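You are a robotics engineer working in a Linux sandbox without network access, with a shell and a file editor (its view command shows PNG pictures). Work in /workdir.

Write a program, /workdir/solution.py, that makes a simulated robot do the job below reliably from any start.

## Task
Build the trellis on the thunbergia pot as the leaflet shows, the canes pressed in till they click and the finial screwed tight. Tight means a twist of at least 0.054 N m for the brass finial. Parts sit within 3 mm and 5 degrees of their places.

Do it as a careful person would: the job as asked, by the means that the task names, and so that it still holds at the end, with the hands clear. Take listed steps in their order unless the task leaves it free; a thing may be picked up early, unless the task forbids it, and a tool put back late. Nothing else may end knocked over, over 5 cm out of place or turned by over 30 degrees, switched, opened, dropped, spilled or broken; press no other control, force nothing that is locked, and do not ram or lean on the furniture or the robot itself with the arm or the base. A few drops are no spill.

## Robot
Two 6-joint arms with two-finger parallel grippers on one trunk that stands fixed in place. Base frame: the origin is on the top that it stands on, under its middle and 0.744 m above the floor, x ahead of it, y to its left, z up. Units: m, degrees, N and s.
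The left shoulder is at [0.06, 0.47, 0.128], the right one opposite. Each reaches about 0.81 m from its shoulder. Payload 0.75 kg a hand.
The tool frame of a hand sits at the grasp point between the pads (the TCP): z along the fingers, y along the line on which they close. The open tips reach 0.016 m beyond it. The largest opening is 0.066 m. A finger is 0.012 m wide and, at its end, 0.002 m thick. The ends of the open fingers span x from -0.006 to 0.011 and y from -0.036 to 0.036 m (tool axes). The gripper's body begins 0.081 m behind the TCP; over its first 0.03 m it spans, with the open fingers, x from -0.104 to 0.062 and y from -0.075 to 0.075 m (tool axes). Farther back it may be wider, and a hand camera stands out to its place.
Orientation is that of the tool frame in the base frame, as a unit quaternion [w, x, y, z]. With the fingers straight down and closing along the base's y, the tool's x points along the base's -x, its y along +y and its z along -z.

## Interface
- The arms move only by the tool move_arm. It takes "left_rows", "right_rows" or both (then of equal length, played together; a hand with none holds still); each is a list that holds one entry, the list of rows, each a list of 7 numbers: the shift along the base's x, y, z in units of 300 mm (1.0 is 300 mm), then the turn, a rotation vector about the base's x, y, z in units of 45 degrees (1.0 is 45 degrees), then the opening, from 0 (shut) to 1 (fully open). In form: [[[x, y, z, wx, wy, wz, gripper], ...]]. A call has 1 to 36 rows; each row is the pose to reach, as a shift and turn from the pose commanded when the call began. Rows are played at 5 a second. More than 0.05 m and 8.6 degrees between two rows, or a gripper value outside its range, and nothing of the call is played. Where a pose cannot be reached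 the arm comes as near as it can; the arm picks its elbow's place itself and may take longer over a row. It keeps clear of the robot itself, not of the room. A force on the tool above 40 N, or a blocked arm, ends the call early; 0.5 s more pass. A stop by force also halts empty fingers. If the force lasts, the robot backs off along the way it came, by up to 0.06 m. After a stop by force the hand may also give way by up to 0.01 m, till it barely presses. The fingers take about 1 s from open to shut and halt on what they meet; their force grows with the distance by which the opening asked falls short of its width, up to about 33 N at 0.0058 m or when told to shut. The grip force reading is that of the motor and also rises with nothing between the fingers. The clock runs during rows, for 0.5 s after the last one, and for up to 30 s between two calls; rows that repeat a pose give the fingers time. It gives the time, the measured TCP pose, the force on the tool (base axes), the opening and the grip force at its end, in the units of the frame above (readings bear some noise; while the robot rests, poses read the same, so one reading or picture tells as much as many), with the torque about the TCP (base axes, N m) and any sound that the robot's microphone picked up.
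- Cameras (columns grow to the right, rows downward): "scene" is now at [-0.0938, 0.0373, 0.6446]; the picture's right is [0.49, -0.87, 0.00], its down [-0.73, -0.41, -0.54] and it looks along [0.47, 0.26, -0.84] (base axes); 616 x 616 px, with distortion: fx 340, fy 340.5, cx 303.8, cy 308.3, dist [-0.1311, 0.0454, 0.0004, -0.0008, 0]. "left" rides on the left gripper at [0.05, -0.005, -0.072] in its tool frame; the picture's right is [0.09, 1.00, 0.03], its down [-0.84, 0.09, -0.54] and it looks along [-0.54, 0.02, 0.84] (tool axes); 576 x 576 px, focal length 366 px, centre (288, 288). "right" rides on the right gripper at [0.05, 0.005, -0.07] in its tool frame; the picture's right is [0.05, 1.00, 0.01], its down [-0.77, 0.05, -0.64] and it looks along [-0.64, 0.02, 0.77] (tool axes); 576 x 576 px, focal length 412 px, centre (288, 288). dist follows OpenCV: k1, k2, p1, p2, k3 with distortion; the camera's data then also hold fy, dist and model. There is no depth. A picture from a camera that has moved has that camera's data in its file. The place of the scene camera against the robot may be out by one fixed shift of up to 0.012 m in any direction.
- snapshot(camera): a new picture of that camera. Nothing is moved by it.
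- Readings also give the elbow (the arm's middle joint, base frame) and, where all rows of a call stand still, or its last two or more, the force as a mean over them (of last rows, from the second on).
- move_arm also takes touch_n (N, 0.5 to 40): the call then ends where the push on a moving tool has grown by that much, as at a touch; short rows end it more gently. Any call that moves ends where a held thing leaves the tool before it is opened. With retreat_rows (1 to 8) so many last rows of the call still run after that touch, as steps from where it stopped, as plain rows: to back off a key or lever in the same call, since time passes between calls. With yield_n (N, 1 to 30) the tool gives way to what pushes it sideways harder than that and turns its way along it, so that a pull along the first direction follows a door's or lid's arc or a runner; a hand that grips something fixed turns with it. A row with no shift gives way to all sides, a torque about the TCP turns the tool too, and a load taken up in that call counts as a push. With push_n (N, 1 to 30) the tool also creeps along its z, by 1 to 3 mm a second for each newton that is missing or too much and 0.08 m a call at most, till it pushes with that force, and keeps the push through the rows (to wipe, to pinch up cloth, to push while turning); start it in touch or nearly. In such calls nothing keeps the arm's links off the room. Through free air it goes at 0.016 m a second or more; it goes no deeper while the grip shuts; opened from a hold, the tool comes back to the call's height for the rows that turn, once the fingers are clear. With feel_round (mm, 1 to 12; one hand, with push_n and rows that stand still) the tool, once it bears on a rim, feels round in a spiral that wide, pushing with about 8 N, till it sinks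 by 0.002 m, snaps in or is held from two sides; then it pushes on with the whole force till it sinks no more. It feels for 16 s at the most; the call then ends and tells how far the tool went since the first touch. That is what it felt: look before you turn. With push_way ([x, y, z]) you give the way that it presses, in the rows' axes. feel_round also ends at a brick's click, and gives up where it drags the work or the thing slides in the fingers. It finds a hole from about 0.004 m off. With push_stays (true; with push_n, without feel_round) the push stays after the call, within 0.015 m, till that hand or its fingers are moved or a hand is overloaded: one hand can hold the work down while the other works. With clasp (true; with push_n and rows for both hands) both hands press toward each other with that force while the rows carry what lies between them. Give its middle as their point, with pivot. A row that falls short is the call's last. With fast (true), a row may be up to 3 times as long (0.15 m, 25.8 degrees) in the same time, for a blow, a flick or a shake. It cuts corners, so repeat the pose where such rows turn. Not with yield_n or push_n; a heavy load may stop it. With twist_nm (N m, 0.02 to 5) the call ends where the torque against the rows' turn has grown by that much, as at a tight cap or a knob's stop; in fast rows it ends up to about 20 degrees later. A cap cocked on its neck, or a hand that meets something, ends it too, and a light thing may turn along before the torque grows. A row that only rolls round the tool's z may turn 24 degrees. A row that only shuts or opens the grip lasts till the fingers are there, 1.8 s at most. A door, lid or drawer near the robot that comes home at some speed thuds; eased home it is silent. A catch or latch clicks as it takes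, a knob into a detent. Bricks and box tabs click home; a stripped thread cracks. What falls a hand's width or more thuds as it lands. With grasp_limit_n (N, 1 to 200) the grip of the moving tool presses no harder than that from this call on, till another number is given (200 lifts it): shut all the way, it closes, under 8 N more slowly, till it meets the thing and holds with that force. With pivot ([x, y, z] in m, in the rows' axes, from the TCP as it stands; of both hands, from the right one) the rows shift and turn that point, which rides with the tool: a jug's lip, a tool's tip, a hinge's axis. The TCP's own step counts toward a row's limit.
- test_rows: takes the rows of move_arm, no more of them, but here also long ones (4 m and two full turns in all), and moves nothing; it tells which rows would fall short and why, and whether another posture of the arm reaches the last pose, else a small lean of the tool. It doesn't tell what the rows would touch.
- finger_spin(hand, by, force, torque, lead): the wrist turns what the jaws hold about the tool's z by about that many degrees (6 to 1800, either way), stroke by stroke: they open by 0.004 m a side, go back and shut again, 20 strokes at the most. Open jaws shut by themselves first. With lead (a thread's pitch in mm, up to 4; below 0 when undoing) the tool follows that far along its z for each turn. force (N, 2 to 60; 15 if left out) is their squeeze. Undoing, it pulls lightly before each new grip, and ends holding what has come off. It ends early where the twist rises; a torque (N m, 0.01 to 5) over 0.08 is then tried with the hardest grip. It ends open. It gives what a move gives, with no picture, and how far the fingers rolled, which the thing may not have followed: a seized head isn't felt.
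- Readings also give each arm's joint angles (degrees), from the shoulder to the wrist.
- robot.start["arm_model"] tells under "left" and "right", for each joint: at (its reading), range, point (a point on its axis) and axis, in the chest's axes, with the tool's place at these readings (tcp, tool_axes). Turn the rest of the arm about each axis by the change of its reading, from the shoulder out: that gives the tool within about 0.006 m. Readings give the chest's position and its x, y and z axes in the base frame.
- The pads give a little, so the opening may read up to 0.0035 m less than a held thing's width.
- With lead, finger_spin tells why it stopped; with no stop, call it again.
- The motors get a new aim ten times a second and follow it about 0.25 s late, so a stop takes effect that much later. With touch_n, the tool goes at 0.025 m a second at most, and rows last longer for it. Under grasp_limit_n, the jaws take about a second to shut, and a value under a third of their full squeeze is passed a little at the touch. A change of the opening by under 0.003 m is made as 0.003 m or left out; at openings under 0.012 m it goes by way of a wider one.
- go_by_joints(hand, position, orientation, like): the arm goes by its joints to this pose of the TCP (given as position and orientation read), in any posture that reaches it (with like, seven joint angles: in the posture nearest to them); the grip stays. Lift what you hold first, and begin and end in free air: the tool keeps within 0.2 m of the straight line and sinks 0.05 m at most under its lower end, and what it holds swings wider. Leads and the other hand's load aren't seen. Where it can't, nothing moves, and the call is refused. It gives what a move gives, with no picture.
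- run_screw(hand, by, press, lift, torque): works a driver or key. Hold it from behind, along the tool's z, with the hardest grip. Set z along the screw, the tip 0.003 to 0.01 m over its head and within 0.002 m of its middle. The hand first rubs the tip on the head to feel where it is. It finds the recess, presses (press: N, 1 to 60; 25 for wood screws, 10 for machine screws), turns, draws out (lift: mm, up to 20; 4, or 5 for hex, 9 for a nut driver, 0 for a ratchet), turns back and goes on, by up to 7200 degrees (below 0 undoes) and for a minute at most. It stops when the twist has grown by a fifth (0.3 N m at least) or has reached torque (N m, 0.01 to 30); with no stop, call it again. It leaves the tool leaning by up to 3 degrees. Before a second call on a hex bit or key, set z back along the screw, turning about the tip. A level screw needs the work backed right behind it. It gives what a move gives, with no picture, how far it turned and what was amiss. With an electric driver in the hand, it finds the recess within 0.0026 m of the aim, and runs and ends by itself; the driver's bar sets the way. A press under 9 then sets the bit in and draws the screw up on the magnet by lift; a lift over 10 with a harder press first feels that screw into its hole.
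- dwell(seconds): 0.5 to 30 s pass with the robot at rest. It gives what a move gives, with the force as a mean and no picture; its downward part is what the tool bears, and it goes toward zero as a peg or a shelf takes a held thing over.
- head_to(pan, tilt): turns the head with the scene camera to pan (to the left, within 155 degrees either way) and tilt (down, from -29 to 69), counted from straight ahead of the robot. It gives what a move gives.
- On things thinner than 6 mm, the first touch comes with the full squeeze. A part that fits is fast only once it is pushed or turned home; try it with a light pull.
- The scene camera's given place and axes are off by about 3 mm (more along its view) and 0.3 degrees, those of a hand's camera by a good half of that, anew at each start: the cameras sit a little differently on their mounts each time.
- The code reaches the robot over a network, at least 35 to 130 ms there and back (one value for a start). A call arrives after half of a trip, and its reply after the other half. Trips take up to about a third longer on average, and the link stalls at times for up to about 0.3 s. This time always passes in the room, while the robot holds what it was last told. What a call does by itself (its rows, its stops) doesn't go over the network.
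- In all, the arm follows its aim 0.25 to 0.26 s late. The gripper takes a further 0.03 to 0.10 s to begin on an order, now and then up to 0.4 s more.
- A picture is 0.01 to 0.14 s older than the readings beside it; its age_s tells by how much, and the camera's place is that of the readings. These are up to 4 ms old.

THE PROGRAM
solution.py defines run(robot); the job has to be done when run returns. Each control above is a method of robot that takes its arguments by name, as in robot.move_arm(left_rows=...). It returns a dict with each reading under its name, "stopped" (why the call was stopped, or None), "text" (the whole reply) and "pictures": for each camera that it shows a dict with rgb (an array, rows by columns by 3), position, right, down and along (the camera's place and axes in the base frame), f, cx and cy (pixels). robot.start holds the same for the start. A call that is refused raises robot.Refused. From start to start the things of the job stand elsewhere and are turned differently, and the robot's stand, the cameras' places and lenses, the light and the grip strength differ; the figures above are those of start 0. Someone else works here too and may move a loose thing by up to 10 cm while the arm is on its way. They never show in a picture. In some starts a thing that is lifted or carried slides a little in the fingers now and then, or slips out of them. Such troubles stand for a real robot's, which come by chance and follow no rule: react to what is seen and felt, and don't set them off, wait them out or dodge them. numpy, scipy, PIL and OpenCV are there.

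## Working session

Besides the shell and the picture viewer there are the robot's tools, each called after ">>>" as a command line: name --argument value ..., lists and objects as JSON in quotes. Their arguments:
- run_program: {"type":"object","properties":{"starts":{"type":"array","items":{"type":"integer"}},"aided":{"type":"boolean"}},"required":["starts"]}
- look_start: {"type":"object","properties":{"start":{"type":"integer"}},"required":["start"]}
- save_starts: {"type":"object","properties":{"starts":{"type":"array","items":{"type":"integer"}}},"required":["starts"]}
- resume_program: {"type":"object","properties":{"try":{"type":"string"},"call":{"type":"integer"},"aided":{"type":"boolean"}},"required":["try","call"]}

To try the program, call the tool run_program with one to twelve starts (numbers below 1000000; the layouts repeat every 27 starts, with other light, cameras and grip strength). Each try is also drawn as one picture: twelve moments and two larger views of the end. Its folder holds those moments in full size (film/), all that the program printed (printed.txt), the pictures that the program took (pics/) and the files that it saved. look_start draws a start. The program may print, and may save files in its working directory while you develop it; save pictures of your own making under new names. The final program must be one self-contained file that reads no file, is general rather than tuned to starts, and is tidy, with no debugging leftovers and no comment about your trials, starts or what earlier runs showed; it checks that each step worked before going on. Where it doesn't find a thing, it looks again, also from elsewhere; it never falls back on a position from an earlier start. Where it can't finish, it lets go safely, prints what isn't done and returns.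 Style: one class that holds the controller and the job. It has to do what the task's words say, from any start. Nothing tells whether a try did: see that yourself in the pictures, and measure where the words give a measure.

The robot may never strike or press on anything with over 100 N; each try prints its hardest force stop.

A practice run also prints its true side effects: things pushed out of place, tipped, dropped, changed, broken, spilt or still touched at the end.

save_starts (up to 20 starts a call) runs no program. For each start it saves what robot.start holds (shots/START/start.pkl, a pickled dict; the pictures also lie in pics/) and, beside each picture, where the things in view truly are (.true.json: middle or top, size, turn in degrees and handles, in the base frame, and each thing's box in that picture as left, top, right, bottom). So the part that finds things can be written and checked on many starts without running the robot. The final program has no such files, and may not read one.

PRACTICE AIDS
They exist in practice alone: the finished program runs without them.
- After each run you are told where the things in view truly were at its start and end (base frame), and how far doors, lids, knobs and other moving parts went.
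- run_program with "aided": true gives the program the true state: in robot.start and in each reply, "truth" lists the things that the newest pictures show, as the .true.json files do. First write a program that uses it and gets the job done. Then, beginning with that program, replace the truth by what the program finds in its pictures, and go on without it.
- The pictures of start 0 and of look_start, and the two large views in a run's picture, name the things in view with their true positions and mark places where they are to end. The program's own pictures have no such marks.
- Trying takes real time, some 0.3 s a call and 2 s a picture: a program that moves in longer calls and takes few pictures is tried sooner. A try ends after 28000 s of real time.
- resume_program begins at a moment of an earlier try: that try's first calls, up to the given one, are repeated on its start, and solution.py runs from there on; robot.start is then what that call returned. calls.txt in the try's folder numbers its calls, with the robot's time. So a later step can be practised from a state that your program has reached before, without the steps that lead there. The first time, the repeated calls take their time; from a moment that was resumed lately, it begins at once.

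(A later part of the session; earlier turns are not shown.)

View /workdir/dev/m0.png

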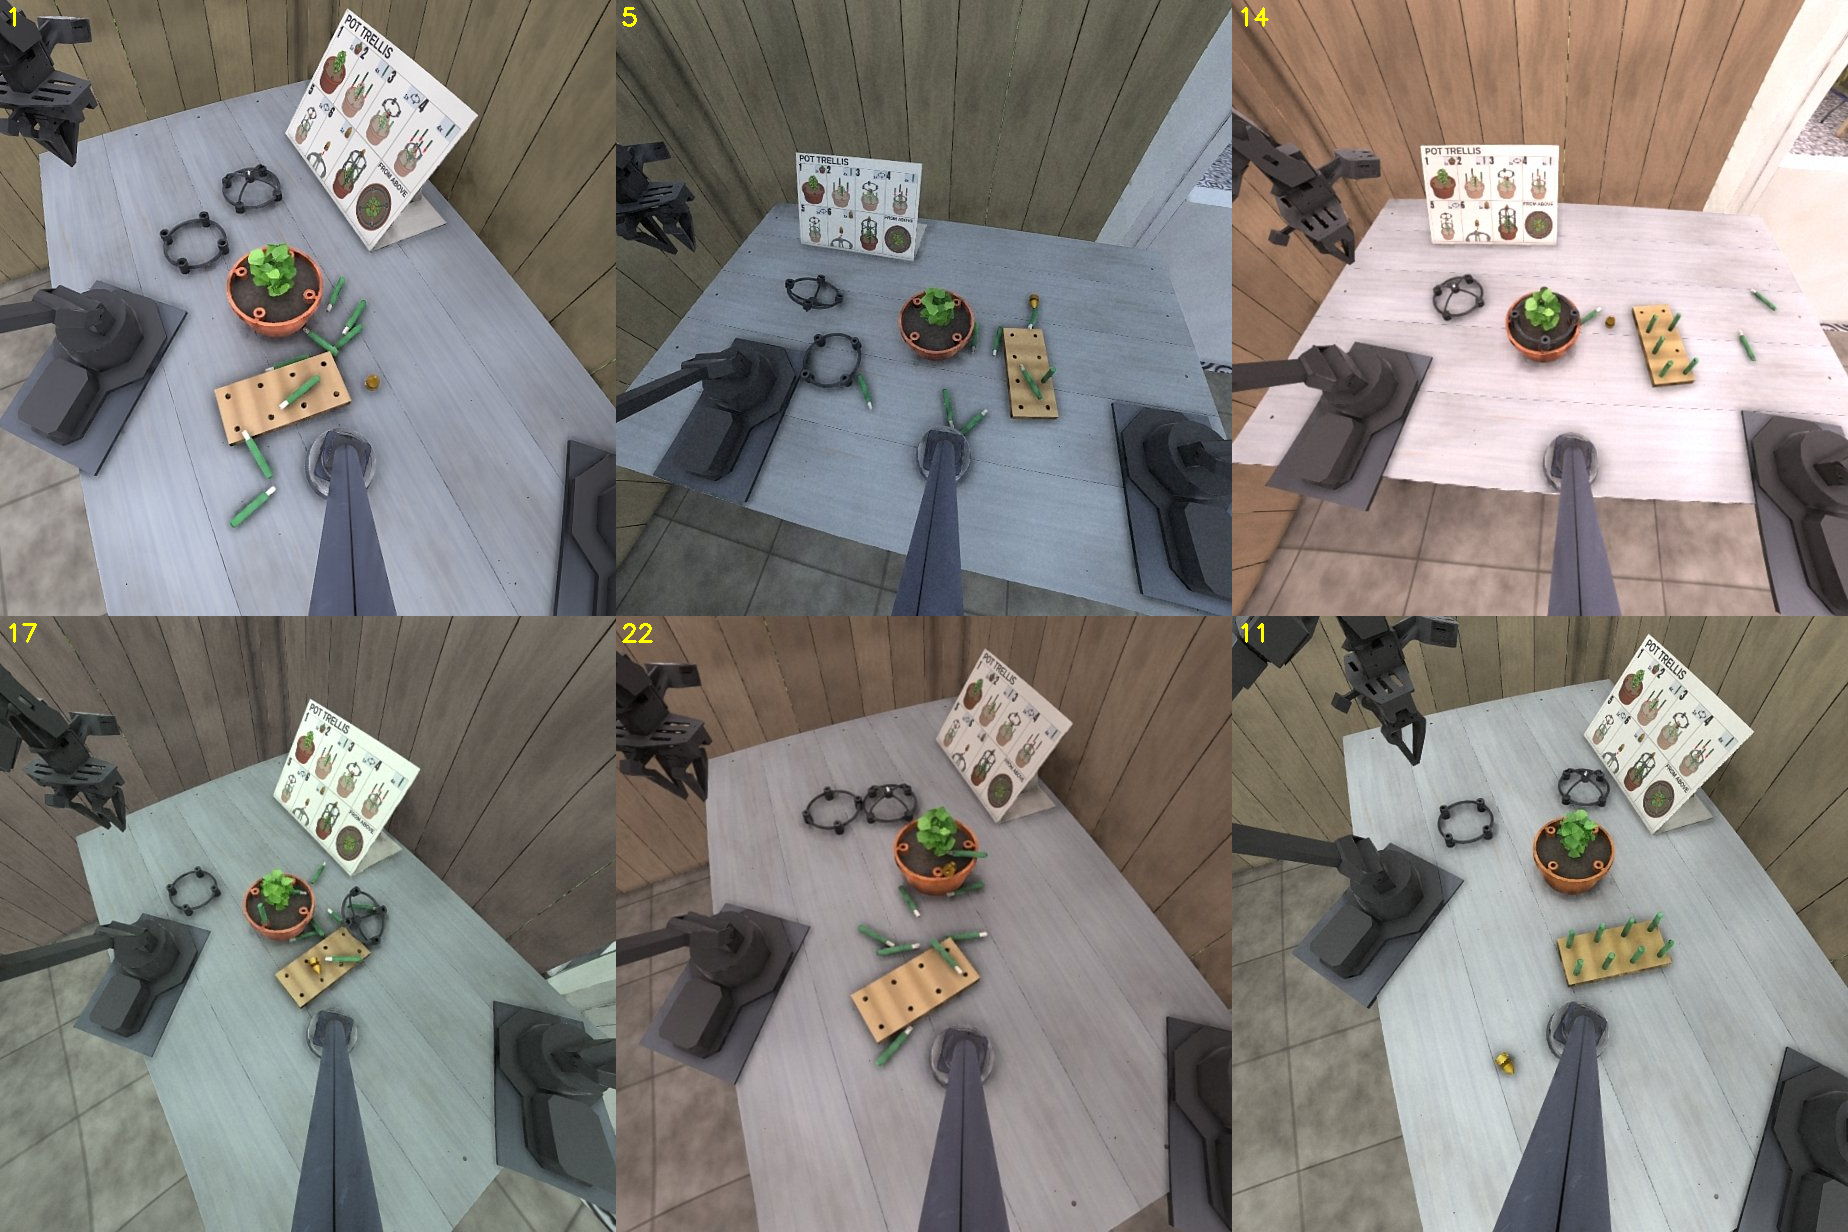

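```bash
cd /workdir/dev; wc -l src/*; cat build.sh
```

```text
   80 src/1_head.py
  110 src/2_arm.py
  184 src/3_parts.py
  209 src/4_vision.py
  237 src/5_estimate.py
  253 src/6_control.py
  117 src/7_survey.py
  314 src/8_job.py
 1504 total
#!/bin/bash
# usage: build.sh [tail files...]  -> /workdir/solution.py ; always also writes dev/lib.py (no tail)
cd /workdir/dev
cat src/[0-9]_*.py > lib.py
cat lib.py "$@" > ../solution.py
python3 -c "import ast;ast.parse(open('../solution.py').read())"
```

```bash
cd /workdir/dev; cat src/1_* src/2_*
```

```text
"""Builds the pot trellis: four canes, the hoop, four more canes, the crown, the finial.

The scene camera finds the parts roughly. The hand cameras then fit the parts' outlines, which
gives their exact places and also calibrates the arms. Lengths are in metres and angles in degrees,
but for joints and rotation vectors (radians). Poses are 4 x 4 matrices in the base frame.
"""
from contextlib import suppress
from types import SimpleNamespace

import cv2
import numpy as np
from scipy.ndimage import map_coordinates
from scipy.optimize import linear_sum_assignment
from scipy.spatial.distance import cdist
from scipy.spatial.transform import Rotation

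HANDS = ("left", "right")
UP = np.array([0.0, 0.0, 1.0])
CHANCE = np.random.default_rng(0)


def require(condition, setback):
    if not condition:
        raise RuntimeError(setback)


# ---------------------------------------------------------------- poses

def shift(*xyz):
    pose = np.eye(4)
    pose[:3, 3] = np.hstack(xyz)
    return pose


def turn(axis, degrees):
    pose = np.eye(4)
    pose[:3, :3] = Rotation.from_euler(axis, degrees, degrees=True).as_matrix()
    return pose


def from_vector(vector):
    """The pose after a shift and a turn (a rotation vector) that are made together."""
    half = cv2.Rodrigues(np.array(vector[3:6], float) / 2)[0]
    pose = np.eye(4)
    pose[:3, :3], pose[:3, 3] = half @ half, half @ vector[:3]
    return pose


def to_vector(pose):
    rotation = Rotation.from_matrix(pose[:3, :3]).as_rotvec()
    return np.r_[pose[:3, 3] @ cv2.Rodrigues(rotation / 2)[0], rotation]


def inverse(pose):
    return np.linalg.inv(pose)


def apply(pose, points):
    return np.asarray(points) @ pose[:3, :3].T + pose[:3, 3]


def heading(vector):
    return np.degrees(np.arctan2(vector[1], vector[0]))


def lean(pose):
    """The angle between a pose's z and the vertical."""
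    return np.degrees(np.arccos(np.clip(pose[2, 2], -1, 1)))


def jacobian(function, size):
    value = function(np.zeros(size))
    return value, np.stack([(function(1e-6 * e) - value) / 1e-6 for e in np.eye(size)], axis=-1)


def from_above(tilt):
    """A tool that points down, its fingers tilted toward x and its camera on the other side."""
    return turn("y", 180 - tilt)


# ---------------------------------------------------------------- the arms

SIDE = {"left": -1, "right": 1}
SHOULDER = {"left": np.array([0.06, 0.47, 0.128]), "right": np.array([0.06, -0.47, 0.128])}
UPPER_ARM, FOREARM, HAND_LENGTH = np.array([0.06, 0.0, 0.3]), 0.3, 0.2
JOINT_LOW = np.radians([-170, -98, 33, -115, 14, -166])
JOINT_HIGH = np.radians([170, 67, 173, 115, 123, 166])
FULL_OPENING, FINGER_REACH, PAD_MIDDLE = 0.066, 0.016, 0.0025
CAMERA_IN_TOOL, SIGHT_LINE = np.array([0.05, 0.0, -0.072]), np.array([-0.37, 0.0, 0.93])
LIMB_RADII = [0.04] * 3 + [0.05] * 3 + [0.042] * 5
MAST = [[0, 0, 0.058, -1, 0.053], [0, 0, 0.038, -1, 0.085]] + [[0.04 - 0.37 * z, 0, 0.018, z - 0.02, z + 0.02]
                                                               for z in np.arange(0.1, 0.6, 0.04)]
ARM_BASES = [[x, y, radius, -1, top] for y in (0.47, -0.47)
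             for x, radius, top in ((0.06, 0.118, 0.082), (0.06, 0.06, 0.177), (-0.06, 0.06, 0.102))]


def rotations(axis, angles):
    matrices, a, b = np.zeros((len(angles), 3, 3)), (axis + 1) % 3, (axis + 2) % 3
    matrices[:, axis, axis] = 1
    matrices[:, a, a] = matrices[:, b, b] = np.cos(angles)
    matrices[:, b, a], matrices[:, a, b] = np.sin(angles), -np.sin(angles)
    return matrices


def forward(hand, joints):
    """Tool poses, and points along upper arm and forearm, for rows of six joint angles."""
    q, side = np.atleast_2d(joints), SIDE[hand]
    upper = rotations(2, side * q[:, 0]) @ rotations(1, q[:, 1])
    lower = upper @ rotations(1, q[:, 2])
    limbs = ([SHOULDER[hand] + length * upper[:, :, 2] for length in np.linspace(0.15, UPPER_ARM[2], 4)]
             + [SHOULDER[hand] + upper @ UPPER_ARM + length * lower[:, :, 2] for length in np.linspace(0, FOREARM, 7)])
    axes = lower @ rotations(2, side * q[:, 3]) @ rotations(1, q[:, 4]) @ rotations(2, side * q[:, 5])
    tools = np.tile(np.eye(4), (len(q), 1, 1))
    tools[:, :3, :3], tools[:, :3, 3] = axes, limbs[-1] + HAND_LENGTH * axes[:, :, 2]
    return tools, np.stack(limbs, axis=1)


def backward(hand, tools):
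    """Rows of joint angles for tool poses; out of reach, the elbow lies beyond its limit."""
    tools, side = np.reshape(tools, (-1, 4, 4)), SIDE[hand]
    wrist = tools[:, :3, 3] - HAND_LENGTH * tools[:, :3, 2] - SHOULDER[hand]
    span, upper = np.linalg.norm(wrist, axis=1), np.linalg.norm(UPPER_ARM)
    crook = np.arctan2(UPPER_ARM[0], UPPER_ARM[2])
    bend = np.arccos(np.clip((span**2 - upper**2 - FOREARM**2) / (2 * upper * FOREARM), -1, 1))
    swing = np.arctan2(wrist[:, 1], wrist[:, 0])
    pitch = (np.arctan2(np.hypot(wrist[:, 0], wrist[:, 1]), wrist[:, 2])
             - np.arctan2(FOREARM * np.sin(bend), upper + FOREARM * np.cos(bend)))
    rest = np.swapaxes(rotations(2, swing) @ rotations(1, pitch + bend), 1, 2) @ tools[:, :3, :3]
    return np.stack([side * swing, pitch - crook, bend + crook, side * np.arctan2(rest[:, 1, 2], rest[:, 0, 2]),
                     np.arccos(np.clip(rest[:, 2, 2], -1, 1)),
                     side * np.arctan2(rest[:, 2, 1], -rest[:, 2, 0])], axis=1)


def margins(joints):
    """The degrees that each row of joint angles has left to the nearest limit."""
    return np.degrees(np.minimum(joints - JOINT_LOW, JOINT_HIGH - joints).min(axis=-1))


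def joint_errors(joints, errors):
    """True less read joint angles, given six offsets and three sags under gravity."""
    q = np.atleast_2d(joints)
    hand = HAND_LENGTH / 2 * (np.sin(q[:, 1] + q[:, 2]) * np.cos(q[:, 4])
                              + np.cos(q[:, 1] + q[:, 2]) * np.cos(q[:, 3]) * np.sin(q[:, 4]))
    forearm = hand + FOREARM * np.sin(q[:, 1] + q[:, 2])
    arm = forearm + UPPER_ARM[2] * np.sin(q[:, 1]) + UPPER_ARM[0] * np.cos(q[:, 1])
    change = np.tile(errors[:6], (len(q), 1))
    change[:, [1, 2, 4]] += errors[6:9] * np.c_[arm, forearm, hand]
    return change


def between(hand, start, end, step=0.03, angle=7.0):
    """Rows of joint angles from just after start to end, in steps that the tool can take."""
    tools = forward(hand, np.linspace(start, end, 9))[0]
    shifts = np.linalg.norm(np.diff(tools[:, :3, 3], axis=0), axis=1)
    turns = Rotation.from_matrix(tools[1:, :3, :3] @ np.swapaxes(tools[:-1, :3, :3], 1, 2)).magnitude()
    count = int(8 * max(shifts.max() / step, np.degrees(turns.max()) / angle)) + 1
    return np.linspace(start, end, count + 1)[1:]


def finger_hulls(opening):
    """The corners of both fingers' halves in the tool frame."""
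    sections = ((FINGER_REACH + 0.001, (-0.0065, 0.0075), (0, 0.003)), (-0.045, (-0.009, 0.028), (0.003, 0.04)),
                (-0.068, (-0.02, 0.03), (0.004, 0.04)))
    return [np.array([[x, side * (opening / 2 + y), z] for z, xs, ys in half for x in xs for y in ys])
            for side in (-1, 1) for half in (sections[:2], sections[1:])]


def hand_balls(opening):
    """Balls (x, y, z, radius) in the tool frame that cover fingers, rail, camera, housing and wrist."""
    fingers = [[x, side * (opening / 2 + y), z, radius] for side in (-1, 1) for x, y, z, radius in
               ((-0.004, 0.001, 0.0135, 0.003), (0.004, 0.001, 0.0135, 0.003),
                (0.002, 0.003, -0.002, 0.009), (0.003, 0.007, -0.02, 0.014),
                (-0.006, 0.013, -0.04, 0.013), (0.013, 0.013, -0.04, 0.013),
                (-0.012, 0.02, -0.062, 0.015), (0.019, 0.02, -0.062, 0.015))]
    rail = [[x, y, -0.094, 0.019] for x in (-0.014, 0.014) for y in np.linspace(-0.062, 0.062, 6)]
    return np.array(fingers + rail + [[*CAMERA_IN_TOOL, 0.015], [-0.085, 0, -0.118, 0.034], [-0.05, 0, -0.135, 0.028],
                                      [0, 0, -0.14, 0.042]])


def gaps(points, posts):
    """For each point, its least gap to upright posts (x, y, radius, bottom, top)."""
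    least = []
    for chunk in np.array_split(points.reshape(-1, 3), 1 + points.size // 3000):
        beside = cdist(chunk[:, :2], posts[:, :2]) - posts[:, 2]
        above = np.maximum(chunk[:, 2:] - posts[:, 4], posts[:, 3] - chunk[:, 2:])
        outside = np.sqrt(np.maximum(beside, 0)**2 + np.maximum(above, 0)**2)
        least.append((outside + np.minimum(np.maximum(beside, above), 0)).min(axis=1))
    return np.concatenate(least).reshape(points.shape[:-1])
```

```bash
cd /workdir/dev; cat src/3_* src/4_*
```

```text
# ---------------------------------------------------------------- the parts
# Each part's frame lies in the middle of its foot, z up, with sockets on its x and y axes.
# The whole kit comes a few percent larger or smaller; that scale is measured at run time.

CLAY, GREEN, IRON, BRASS, PALE, BRIGHT, ROBOT, LEAF = range(8)
SOCKET_CIRCLE, SOCKET_TOP, RIM_RADIUS, RIM_TOP, SOIL_TOP = 0.0676, 0.087, 0.0882, 0.0855, 0.075
PLANT_RADIUS, PLANT_TOP = 0.047, 0.186
CANE_LENGTH, CANE_RADIUS, SPIGOT = 0.087, 0.0059, 0.0145
BLOCK_SIZE = np.array([0.1, 0.22, 0.021])
HOOP_HEIGHT, BOSS_RADIUS, CUP_DEPTH = 0.0313, 0.0106, 0.0124
HUB_RADIUS, HUB_TOP, STUD_TOP = 0.0117, 0.0543, 0.0645
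FINIAL_RADIUS, FINIAL_LENGTH, THREAD, PITCH, TIGHT = 0.012, 0.0399, 0.0058, 0.001, 0.054
TWIST = 1.4 * TIGHT
STOREY = CANE_LENGTH - SPIGOT - CUP_DEPTH
QUARTERS = np.array([[1.0, 0.0], [0.0, 1.0], [-1.0, 0.0], [0.0, -1.0]])
SOCKETS = SOCKET_CIRCLE * QUARTERS
BLOCK_HOLES = np.array([[x, y, 0.006] for x in (-0.03, 0.03) for y in (-0.09, -0.03, 0.03, 0.09)])


def around(count):
    angles = 2 * np.pi * np.arange(count) / count
    return np.stack([np.cos(angles), np.sin(angles), np.zeros(count)], axis=1)


def cone(a, b, radius_a, radius_b, colour):
    """A convex solid between two circles, as (corners, colour)."""
    a, b = np.array(a, float), np.array(b, float)
    across = np.linalg.svd([b - a])[2][1:]
    spokes = 1.005 * around(24)[:, :2] @ across
    return np.vstack([a + radius_a * spokes, b + radius_b * spokes]), colour


def lathe(profile, colour, at=(0, 0)):
    return [cone((*at, z0), (*at, z1), r0, r1, colour) for (z0, r0), (z1, r1) in zip(profile, profile[1:])]


def wire(points, radius):
    return [cone(a, b, radius, radius, IRON) for a, b in zip(points, points[1:])]


def ring(height):
    points = SOCKET_CIRCLE * 1.002 * around(32) + height * UP
    return wire(np.vstack([points, points[:1]]), 0.0035)


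def placed(solids, pose):
    return [(apply(pose, corners), colour) for corners, colour in solids]


def rim(at, height, radius, colour, count):
    """Rows (point, tangent, outward, colour) along the edge of an upper face; below 0 the radius is a hole's."""
    spokes = around(count)
    return np.c_[np.r_[at, height] + abs(radius) * spokes, np.cross(UP, spokes), np.sign(radius) * spokes,
                 np.full(count, colour)]


def balls(points, radius):
    return [(*point, radius) for point in points]


def marks_around(bulk, rest):
    """Pairs of points, one in a part that rests so and one in the air level beside it."""
    centres, radii = apply(rest, bulk[:, :3]), bulk[:, 3]
    inside = np.repeat(centres, 8, axis=0)
    outside = inside + ((radii + 0.007)[:, None, None] * around(8)).reshape(-1, 3)
    free = (np.linalg.norm(outside[:, None, :2] - centres[:, :2], axis=2) > radii + 0.005).all(axis=1)
    return np.stack([inside, outside], axis=1)[free]


def marks_along(corners, gap):
    """Pairs of points, just inside and just outside a rectangle's edges."""
    marks = []
    for a, b, c in zip(corners, np.roll(corners, -1, axis=0), np.roll(corners, -2, axis=0)):
        inward = gap * (c - b) / np.linalg.norm(c - b)
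        marks += [(point + inward, point - inward) for point in np.linspace(a, b, 10)[1:-1]]
    return np.array(marks)


def grip(hold, tilt, facing=0, depth=0.0, cost=0.0, aside=PAD_MIDDLE):
    """A way to hold a part: the point between the pads, and the tool's pose from there."""
    return SimpleNamespace(hold=np.array(hold), cost=cost + abs(tilt) / 20,
                           tool=turn("z", facing) @ from_above(tilt) @ shift(-aside, 0, -depth))


def cross_grip(height, tilt, bite, cost):
    """A grip across a round part that lies on the table, the fingers' lower corners by bite under its axis."""
    slant = np.radians(abs(tilt) - 90)
    corner = abs(np.sin(slant)) * 0.0065 - np.sign(tilt) * np.sin(slant) * PAD_MIDDLE
    return grip(height * UP, tilt, depth=FINGER_REACH - (bite - corner) / np.cos(slant), cost=cost)


def lying(radius, length):
    """The pose of a round part that lies along x, its middle over the origin."""
    return shift(-length / 2, 0, radius) @ turn("y", 90)


def model(colour, solids, bulk, rims=(), rest=np.eye(4), marks=None, **more):
    """A part: its looks (solids, rims), balls that fill its bulk, how it rests and the marks it is found by."""
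    bulk = np.array(bulk)
    return SimpleNamespace(colour=colour, solids=solids, bulk=bulk, rims=np.vstack([np.zeros((0, 10)), *rims]),
                           rest=rest, marks=marks_around(bulk, rest) if marks is None else marks,
                           **{"sizes": (1,), "contrast": 25, "sure": 0.65, "blur": 0.0004, **more})


POT = model(
    CLAY, [], [(0, 0, top - radius, radius) for radius, top in
               ((RIM_RADIUS, SOCKET_TOP), (PLANT_RADIUS, 0.15), (0.027, PLANT_TOP))],
    [rim((0, 0), RIM_TOP, RIM_RADIUS, CLAY, 100), rim((0, 0), RIM_TOP, -0.0822, BRIGHT, 100)]
    + [rim(at, SOCKET_TOP, radius, BRIGHT, count) for at in SOCKETS for radius, count in ((0.0105, 24), (-0.00415, 14))],
    marks=np.array([(0.0855 * way, 0.074 * way) for way in around(32) if abs(way).max() < 0.95]
                   + [(at + 0.0075 * way, at + 0.02 * way) for at in SOCKET_CIRCLE * around(4) for way in around(8)
                      if way @ at < 0.01]) + RIM_TOP * UP,
    sizes=(0.96, 1, 1.04), headings=range(0, 90, 6))
POT_BODY = lathe([(0, 0.066), (RIM_TOP, RIM_RADIUS)], CLAY)
PLANT = lathe([(0.09, 0.03), (0.125, PLANT_RADIUS), (PLANT_TOP - 0.008, 0.036)], LEAF)
CANE = model(
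    GREEN, lathe([(0.0151, CANE_RADIUS), (CANE_LENGTH - 0.0038, CANE_RADIUS), (CANE_LENGTH, 0.003)], GREEN)
    + [solid for z in (0.033, 0.058) for solid in lathe([(z - 0.0012, 0.0065), (z + 0.0012, 0.0065)], GREEN)],
    balls(np.outer(np.linspace(CANE_RADIUS, CANE_LENGTH - CANE_RADIUS, 6), UP), CANE_RADIUS),
    rest=lying(0.0065, CANE_LENGTH), headings=range(0, 360, 10), width=2 * CANE_RADIUS, spins=range(0, 360, 15),
    grips=[grip(0.07 * UP, tilt, depth=0.002) for tilt in (0, 10, 20, 30, 40)]
    + [cross_grip(0.066, tilt, 0.004, 2) for tilt in (60, 75, 90, -60, -75, -90)])
BARE_CANE = model(GREEN, CANE.solids + lathe([(0, 0.0025), (0.0008, 0.0041), (0.0151, 0.0041)], PALE), CANE.bulk)
HOOP = model(
    IRON, ring(0.0197) + [solid for at in SOCKETS for solid in
                          lathe([(0, BOSS_RADIUS), (HOOP_HEIGHT, BOSS_RADIUS)], IRON, at)
                          + lathe([(0.0116, 0.0113), (0.0136, 0.0113)], IRON, at)],
    balls([(*at, z) for at in SOCKETS for z in (BOSS_RADIUS, HOOP_HEIGHT - BOSS_RADIUS)], BOSS_RADIUS)
    + balls(SOCKET_CIRCLE * around(24) + 0.0197 * UP, 0.0045),
    [rim(at, HOOP_HEIGHT - 0.0012, -0.0038, BRIGHT, 14) for at in SOCKETS],
    headings=range(0, 90, 9), width=2 * BOSS_RADIUS, spins=range(0, 360, 90),
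    grips=[grip((SOCKET_CIRCLE, 0, 0.024), tilt, facing) for tilt in (0, 15, 30) for facing in (90, -90)])
CROWN_ARM = ((SOCKET_CIRCLE, 0.022), (0.0611, 0.0355), (0.045, 0.043), (0.025, 0.0461), (0.008, 0.046))
CROWN = model(
    IRON, ring(0.0143) + lathe([(0.0381, HUB_RADIUS), (HUB_TOP, HUB_RADIUS)], IRON)
    + [solid for way in QUARTERS for solid in wire([(*(radius * way), z) for radius, z in CROWN_ARM], 0.0027)
       + lathe([(0, BOSS_RADIUS), (0.0198, BOSS_RADIUS), (0.0243, 0.0059)], IRON, SOCKET_CIRCLE * way)],
    balls([(*at, BOSS_RADIUS) for at in SOCKETS], BOSS_RADIUS) + balls(SOCKET_CIRCLE * around(24) + 0.0143 * UP, 0.0045)
    + balls([(*(radius * way), z) for way in QUARTERS for radius, z in CROWN_ARM[1:4]], 0.004)
    + [(0, 0, HUB_TOP - HUB_RADIUS, HUB_RADIUS), (0, 0, STUD_TOP - 0.003, 0.003)],
    headings=range(0, 90, 9), sure=0.8, width=2 * HUB_RADIUS, spins=range(0, 360, 90),
    grips=[grip(0.047 * UP, tilt, 45, 0.007) for tilt in (0, 10, 20, 30)])
FINIAL = model(
    BRASS, lathe([(0, FINIAL_RADIUS), (0.0119, FINIAL_RADIUS)], BRASS)
    + lathe([(0.0119, 0.0069), (0.0203, 0.01165), (0.028, 0.0101), (FINIAL_LENGTH, 0.0017)], BRASS),
    balls(np.outer([0.011, 0.024], UP), 0.011) + [(0, 0, FINIAL_LENGTH - 0.005, 0.005)],
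    [rim((0, 0), FINIAL_LENGTH, 0.0017, BRASS, 24)],
    rest=lying(FINIAL_RADIUS, FINIAL_LENGTH), headings=range(0, 360, 15), width=2 * FINIAL_RADIUS,
    contrast=55, blur=0.0005, spins=range(0, 360, 12),
    # Near a tilt of -30 degrees the camera sees the held finial end-on, which tells little.
    grips=[cross_grip(0.011, tilt, 0.0075, 6 * np.exp(-((tilt + 30) / 30)**2))
           for tilt in (*range(50, 131, 10), *range(-122, -41, 10))]
    + [cross_grip(0.006, tilt, 0.006, 2) for tilt in (75, 90, 105, 115, -105, -115)]
    + [grip(0.012 * UP, 0, depth=0.009, cost=2)])
SCREWING_GRIPS = [grip(0.014 * UP, tilt, depth=0.008, cost=tilt / 12, aside=0) for tilt in range(0, 61, 5)]
BLOCK_FACE = np.array([[-0.5, -0.5, 1], [0.5, -0.5, 1], [0.5, 0.5, 1], [-0.5, 0.5, 1]]) * BLOCK_SIZE
BLOCK = model(
    BRASS, [(np.vstack([BLOCK_FACE, BLOCK_FACE * [1, 1, 0]]), BRASS)],
    balls([(x, y, BLOCK_SIZE[2] - 0.029) for x in (-0.025, 0.025) for y in np.linspace(-0.086, 0.086, 6)], 0.029),
    marks=marks_along(BLOCK_FACE, 0.008), headings=range(0, 180, 4))
CARD = np.array([[0, -0.215, 0], [0, 0.215, 0], [0.155, 0.215, 0.27], [0.155, -0.215, 0.27]])
LEAFLET = model(
    BRIGHT, [(CARD, BRIGHT)],
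    balls([(0.03 + 0.57 * z, y, z) for z in (0, 0.06, 0.13, 0.2, 0.26) for y in np.linspace(-0.2, 0.2, 9)], 0.035),
    marks=marks_along(CARD, 0.011), sizes=(0.92, 0.97, 1.02, 1.07), headings=range(-70, 70, 4), sure=0.78)
KIT = {"pot": POT, "block": BLOCK, "leaflet": LEAFLET, "crown": CROWN, "hoop": HOOP, "finial": FINIAL}
STACK, CANES = ["pot", "hoop", "crown"], [f"cane {number}" for number in range(8)]


def seat_for(title, part, support, place, depth, short, force, hover=0.025):
    """A part's place on its support. They meet at depth above there, and a push of force takes it short of there."""
    return SimpleNamespace(title=title, part=part, support=support, place=np.array(place), depth=depth, short=short,
                           force=force, hover=hover, guides=STACK[:STACK.index(support) + 1][-2:])


CANE_SEATS = [seat_for(f"the {count} cane in the {support}", CANE, support, (*at, top - SPIGOT), SPIGOT, 0.004, 10)
              for support, top in (("pot", SOCKET_TOP), ("hoop", HOOP_HEIGHT))
              for count, at in zip(("first", "second", "third", "fourth"), SOCKETS)]
HOOP_SEAT = seat_for("the hoop on the canes", HOOP, "pot", (SOCKET_TOP + STOREY) * UP, CUP_DEPTH, 0.001, 12)
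CROWN_SEAT = seat_for("the crown on the canes", CROWN, "hoop", (HOOP_HEIGHT + STOREY) * UP, CUP_DEPTH, 0.001, 12)
FINIAL_SEAT = seat_for("the finial on the crown", FINIAL, "crown", HUB_TOP * UP, STUD_TOP - HUB_TOP, 0.005, 4, 0.014)
SEATS = [*CANE_SEATS[:4], HOOP_SEAT, *CANE_SEATS[4:], CROWN_SEAT, FINIAL_SEAT]


# ---------------------------------------------------------------- pictures

def make_view(picture):
    """A picture as a camera model and one image per colour that is bright where that colour is."""
    rgb = cv2.GaussianBlur(picture["rgb"].astype(np.float32), (0, 0), 0.8)
    light = rgb.mean(axis=2)
    grey = rgb[(np.ptp(rgb, axis=2) < 0.3 * light) & (light > np.percentile(light, 55)) & (rgb.max(axis=2) < 250)]
    if len(grey) > 5000:
        white = np.median(grey, axis=0)
        rgb = rgb * (white.mean() / white)
    red, green, blue = np.moveaxis(rgb, 2, 0)
    light = rgb.mean(axis=2)
    colours = np.stack([red - (green + blue) / 2, green - red, -light - 1.5 * np.ptp(rgb, axis=2),
                        10 * ((red + green) / 2 - blue) / np.sqrt(2 * light + 20), blue, 2 * light])
    u, _, vt = np.linalg.svd(np.array([picture["right"], picture["down"], picture["along"]]).T)
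    pose = shift(picture["position"])
    pose[:3, :3] = u @ vt
    leafy = cv2.resize(cv2.erode(colours[GREEN], np.ones((5, 5))), None, fx=2, fy=2) > 8
    return SimpleNamespace(rgb=rgb, colours=colours, leafy=leafy, pose=pose,
                           focal=np.array([picture["f"], picture.get("fy", picture["f"])]),
                           centre=np.array([picture["cx"], picture["cy"]]),
                           distortion=np.array(picture.get("dist", np.zeros(5)), float))


def project(view, points):
    """Pixels of points that are given in the camera's frame."""
    xy = (points[..., :2] / points[..., 2:].clip(0.005)).clip(-3, 3)
    if view.distortion.any():
        k1, k2, p1, p2, k3 = view.distortion[:5]
        x, y = xy[..., 0], xy[..., 1]
        r2 = x * x + y * y
        radial = 1 + r2.clip(max=2) * (k1 + r2.clip(max=2) * (k2 + r2.clip(max=2) * k3))
        xy = np.stack([x * radial + 2 * p1 * x * y + p2 * (r2 + 2 * x * x),
                       y * radial + 2 * p2 * x * y + p1 * (r2 + 2 * y * y)], axis=-1)
    return xy * view.focal + view.centre


def in_picture(view, pixels, border=3):
    return ((pixels >= border) & (pixels < np.array(view.rgb.shape[1::-1]) - border)).all(axis=-1)


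def outline(view, part, pose, screens, border=3):
    """The edges that a part shows among other solids (camera frame): points, normals and colours."""
    solids = placed(part.solids, pose) + screens
    depths = np.array([np.linalg.norm(corners.mean(axis=0)) for corners, _ in solids] + [np.inf])
    kinds = np.array([GREEN if colour == LEAF else colour for _, colour in solids] + [-1])
    height, width = view.rgb.shape[:2]
    front = np.full((2 * height, 2 * width), len(solids), np.uint8)
    gap, rows = (2.0 if view.distortion.any() else 4.0), [np.zeros((0, 7))]
    for index in np.argsort(-depths[:-1]):
        corners, colour = solids[index]
        if corners[:, 2].max() < 0.02:
            continue
        pixels = project(view, corners)
        hull = cv2.convexHull(pixels.astype(np.float32), returnPoints=False).ravel()
        behind = front.copy() if colour == LEAF else None
        cv2.fillConvexPoly(front, np.int32(32 * pixels[hull]), int(index), shift=4)
        if colour == LEAF:
            front = np.where(view.leafy, front, behind)
        if index < len(part.solids):
            ahead = np.roll(hull, -1)
            sides = pixels[ahead] - pixels[hull]
            lengths = np.linalg.norm(sides, axis=1) + 1e-9
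            ends = np.cumsum(lengths)
            marks = np.arange(gap / 2, ends[-1], gap)
            side = np.searchsorted(ends, marks)
            left = ((ends[side] - marks) / lengths[side])[:, None]
            rows.append(np.c_[corners[hull[side]] * left + corners[ahead[side]] * (1 - left),
                              sides[side, ::-1] * [1, -1] / lengths[side, None],
                              np.full(len(side), colour), np.ones(len(side))])
    rims = part.rims[inverse(pose)[2, 3] > part.rims[:, 2]]
    if len(rims):
        pixels, along, outward = (project(view, apply(pose, rims[:, :3] + step))
                                  for step in (0, 1e-4 * rims[:, 3:6], 1e-4 * rims[:, 6:9]))
        normals = (along - pixels)[:, ::-1] * [1, -1]
        normals *= (np.sign((normals * (outward - pixels)).sum(axis=1))
                    / (np.linalg.norm(normals, axis=1) + 1e-12))[:, None]
        # Where the wall under an edge shows, only the light tells the two apart.
        points = apply(pose, rims[:, :3])
        walled = ((rims[:, 6:9] @ pose[:3, :3].T) * points).sum(axis=1) < 0
        distinct = np.linalg.norm(pixels - np.roll(pixels, 1, axis=0), axis=1) > 0.7
        rows.append(np.c_[points, normals, np.where(walled, BRIGHT, rims[:, 9]), np.zeros(len(points))][distinct])
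    rows = np.vstack(rows)
    points, normals, colours, silhouette = rows[:, :3], rows[:, 3:5], rows[:, 5].astype(int), rows[:, 6] > 0
    pixels = project(view, points)
    seen = in_picture(view, pixels, border) & (points[:, 2] > 0.02)
    for step in (0.3 * gap, 0.75 * gap):
        x, y = np.rint(2 * (pixels + step * normals)).astype(int).T
        other = front[y.clip(0, 2 * height - 1), x.clip(0, 2 * width - 1)]
        seen &= depths[other] > np.linalg.norm(points, axis=1) - 0.018
        seen &= ~silhouette | ((kinds[other] != colours) & (kinds[other] != ROBOT))
    return apply(inverse(pose), points[seen]), normals[seen], colours[seen]


def find_edges(view, pixels, normals, colours, reach):
    """Where each colour falls off along its normal, within reach pixels, and whether it does at all."""
    steps = np.arange(-reach - 1, reach + 1.01, 0.5)
    line = pixels[:, None] + steps[:, None] * normals[:, None]
    values = map_coordinates(view.colours, [np.repeat(colours[:, None], len(steps), 1), line[..., 1], line[..., 0]],
                             order=1, mode="nearest")
    fall = values[:, :-2] - values[:, 2:]
    if not view.distortion.any():
        # From close by, the rims of glossy parts mirror their surroundings, so any change of colour counts.
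        rgb = cv2.remap(view.rgb, line.astype(np.float32), None, cv2.INTER_LINEAR)
        fall = (fall.clip(0) + np.linalg.norm(rgb[:, :-2] - rgb[:, 2:], axis=2)) / 2
    before, here, after, steps = fall[:, :-2], fall[:, 1:-1], fall[:, 2:], steps[2:-2]
    merit = np.sqrt(here.clip(0)) * np.exp(-0.5 * (steps / reach)**2) * (here >= before) * (here > after) * (here > 3)
    best = np.arange(len(pixels)), merit.argmax(axis=1)
    offsets = steps[best[1]] + 0.25 * (before - after)[best] / (before - 2 * here + after)[best].clip(max=-1e-6)
    return pixels + offsets.clip(-reach, reach)[:, None] * normals, merit[best] > 0


def hunt(view, edges, guess, start, doubt, reach):
    """The change of a guessed pose that lays edges best on the picture's, by a random search from coarse to fine."""
    points, normals, colours = (column[::1 + len(column) // 130] for column in edges)
    changes, root = np.array([start]), np.linalg.cholesky(doubt)
    slopes = np.zeros((*view.colours.shape, 2), np.float32)
    for width in np.geomspace(1, 4 / reach, 2 + int(np.log2(reach / 4))):
        blur = np.clip(reach * width / 10, 1.2, 6)
        for colour in np.unique(colours):
            smooth = cv2.GaussianBlur(view.colours[colour], (0, 0), blur) * blur / 48
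            slopes[colour, 1:-1, 1:-1] = np.dstack([cv2.Sobel(smooth, -1, 1, 0), cv2.Sobel(smooth, -1, 0, 1)])[1:-1, 1:-1]
        offspring = np.repeat(changes, int(500 + 30 * reach * width) // len(changes), axis=0)
        changes = np.vstack([changes, offspring + width * CHANCE.normal(size=offspring.shape) @ root.T])
        half = Rotation.from_rotvec(changes[:, 3:] / 2).inv().as_matrix()
        pixels = project(view, apply(guess, (points @ half + changes[:, None, :3]) @ half))
        x, y = np.moveaxis(np.rint(pixels).astype(int).clip(0, slopes.shape[1] - 1), 2, 0)
        merit = np.tanh(-np.einsum("spa,pa->sp", slopes[colours, y, x], normals)).mean(axis=1)
        changes = changes[np.argsort(((changes @ inverse(root).T)**2).sum(axis=1) / 300 - merit)[:25]]
    return changes[0]


def fit(view, part, guess, doubt, screens, start):
    """Fits a part's outline near a guessed pose in the camera's frame, whose covariance is doubt.

    It begins off the guess by start. Gives the pose, the share of the outline that was found and the fit's normal equations.
    """
    prior = np.diag(np.full(7, 1 / 0.4**2))
    prior[:6, :6] = inverse(doubt)
    state = np.r_[start, 0.0]
    result = SimpleNamespace(pose=guess, share=0.0, count=0, surprise=0.0, merit=0.0)

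    def pixels_at(points, change):
        return project(view, apply(guess @ from_vector(state[:6] + change), points))

    slope = jacobian(lambda change: pixels_at(part.bulk[:, :3], change), 6)[1]
    reach = min(110, 3 * np.sqrt(np.median(np.einsum("pai,ij,paj->pa", slope, doubt, slope).max(axis=1))))
    reaches = (4, 3, 2, 2) if view.distortion.any() else (9, 6, 4, 2.5, 2)
    if reach > reaches[0]:
        edges = outline(view, part, guess @ from_vector(start), screens, -reach / 4)
        if len(edges[0]) < 10:
            return result
        state[:6] = hunt(view, edges, guess, start, doubt, reach)
    for reach in reaches:
        points, normals, colours = outline(view, part, guess @ from_vector(state), screens)
        if len(points) < 10:
            return result
        goal, found = find_edges(view, pixels_at(points, 0), normals, colours, reach)
        for _ in range(2):
            # The seventh unknown is by how many pixels blur and shadow swell the outline.
            miss, slope = jacobian(lambda change: ((pixels_at(points, change[:6]) - goal) * normals).sum(axis=1)
                                   + state[6] + change[6], 7)
            weighted = slope.T * found / (1 + (2.5 * miss / reach)**2)**2 * min(2.5, 150 / len(points))
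            state -= np.linalg.solve(weighted @ slope + prior, weighted @ miss + prior @ state)
    pose = guess @ from_vector(state)
    miss, slope = jacobian(lambda change: ((project(view, apply(pose @ from_vector(change), points)) - goal)
                                           * normals).sum(axis=1) + state[6] + change[6], 7)
    good = found & (abs(miss) < np.maximum(1.0, part.blur * view.focal[0] / apply(pose, points)[:, 2]))
    weighted = slope.T * found / (1 + (miss / 0.8)**2)**2 * min(2.5, 150 / len(points))
    hessian, gradient = weighted @ slope, weighted @ miss
    swell = hessian[:6, 6] / (hessian[6, 6] + prior[6, 6])
    surprise = state[:6] @ prior[:6, :6] @ state[:6]
    return SimpleNamespace(pose=pose, share=good.mean(), count=good.sum(), pixels=pixels_at(points, 0), good=good,
                           surprise=surprise, merit=good.sum() / (len(good) + 3) - (surprise / 60)**2,
                           hessian=hessian[:6, :6] - np.outer(swell, hessian[6, :6]),
                           gradient=gradient[:6] - swell * (gradient[6] + prior[6, 6] * state[6]))


def scan(view, camera, part, floor, screens):
    """The likeliest poses of a part on a floor (a pose that also scales it), as (merit, pose).

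    The picture, less the screens, is laid on level planes, where the part's marks are tried at each place.
    """
    cell, image = 0.003, view.colours[part.colour] / part.contrast
    for corners, _ in screens:
        if corners[:, 2].min() > 0.02:
            cv2.fillConvexPoly(image, cv2.convexHull(np.int32(project(view, corners))), np.nan)
    grid = np.moveaxis(np.mgrid[-0.3:1.05:cell, -0.6:0.75:cell, :1], 0, -1)[:, :, 0]
    ground, planes = apply(inverse(camera), grid), {}

    def sample(point):
        height = round(point[2] / cell)
        if height not in planes:
            points = ground + height * cell * camera[2, :3]
            pixels = np.where(points[..., 2:] > 0.02, project(view, points), -9).astype(np.float32)
            planes[height] = cv2.remap(image, pixels, None, cv2.INTER_LINEAR, borderValue=np.nan)
        return np.roll(planes[height], -np.rint(point[:2] / cell).astype(int), axis=(0, 1))

    tries = [(angle, size) for angle in part.headings for size in part.sizes]
    best, which = np.zeros(grid.shape[:2], np.float32), np.zeros(grid.shape[:2], int)
    for index, (angle, size) in enumerate(tries):
        merit = sum(cv2.patchNaNs((sample(inside) - sample(outside)).clip(-1, 1), 0)
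                    for inside, outside in apply(floor @ turn("z", angle), size * part.marks)) / len(part.marks)
        best, which = np.maximum(best, merit), np.where(merit > best, index, which)
    peaks = np.argwhere((best == cv2.dilate(best, np.ones((15, 15)))) & (best > 0.4))
    return [(best[x, y], shift(grid[x, y] + floor[:3, 3]) @ turn("z", tries[which[x, y]][0]))
            for x, y in sorted(peaks, key=lambda peak: -best[tuple(peak)])[:6]]
```

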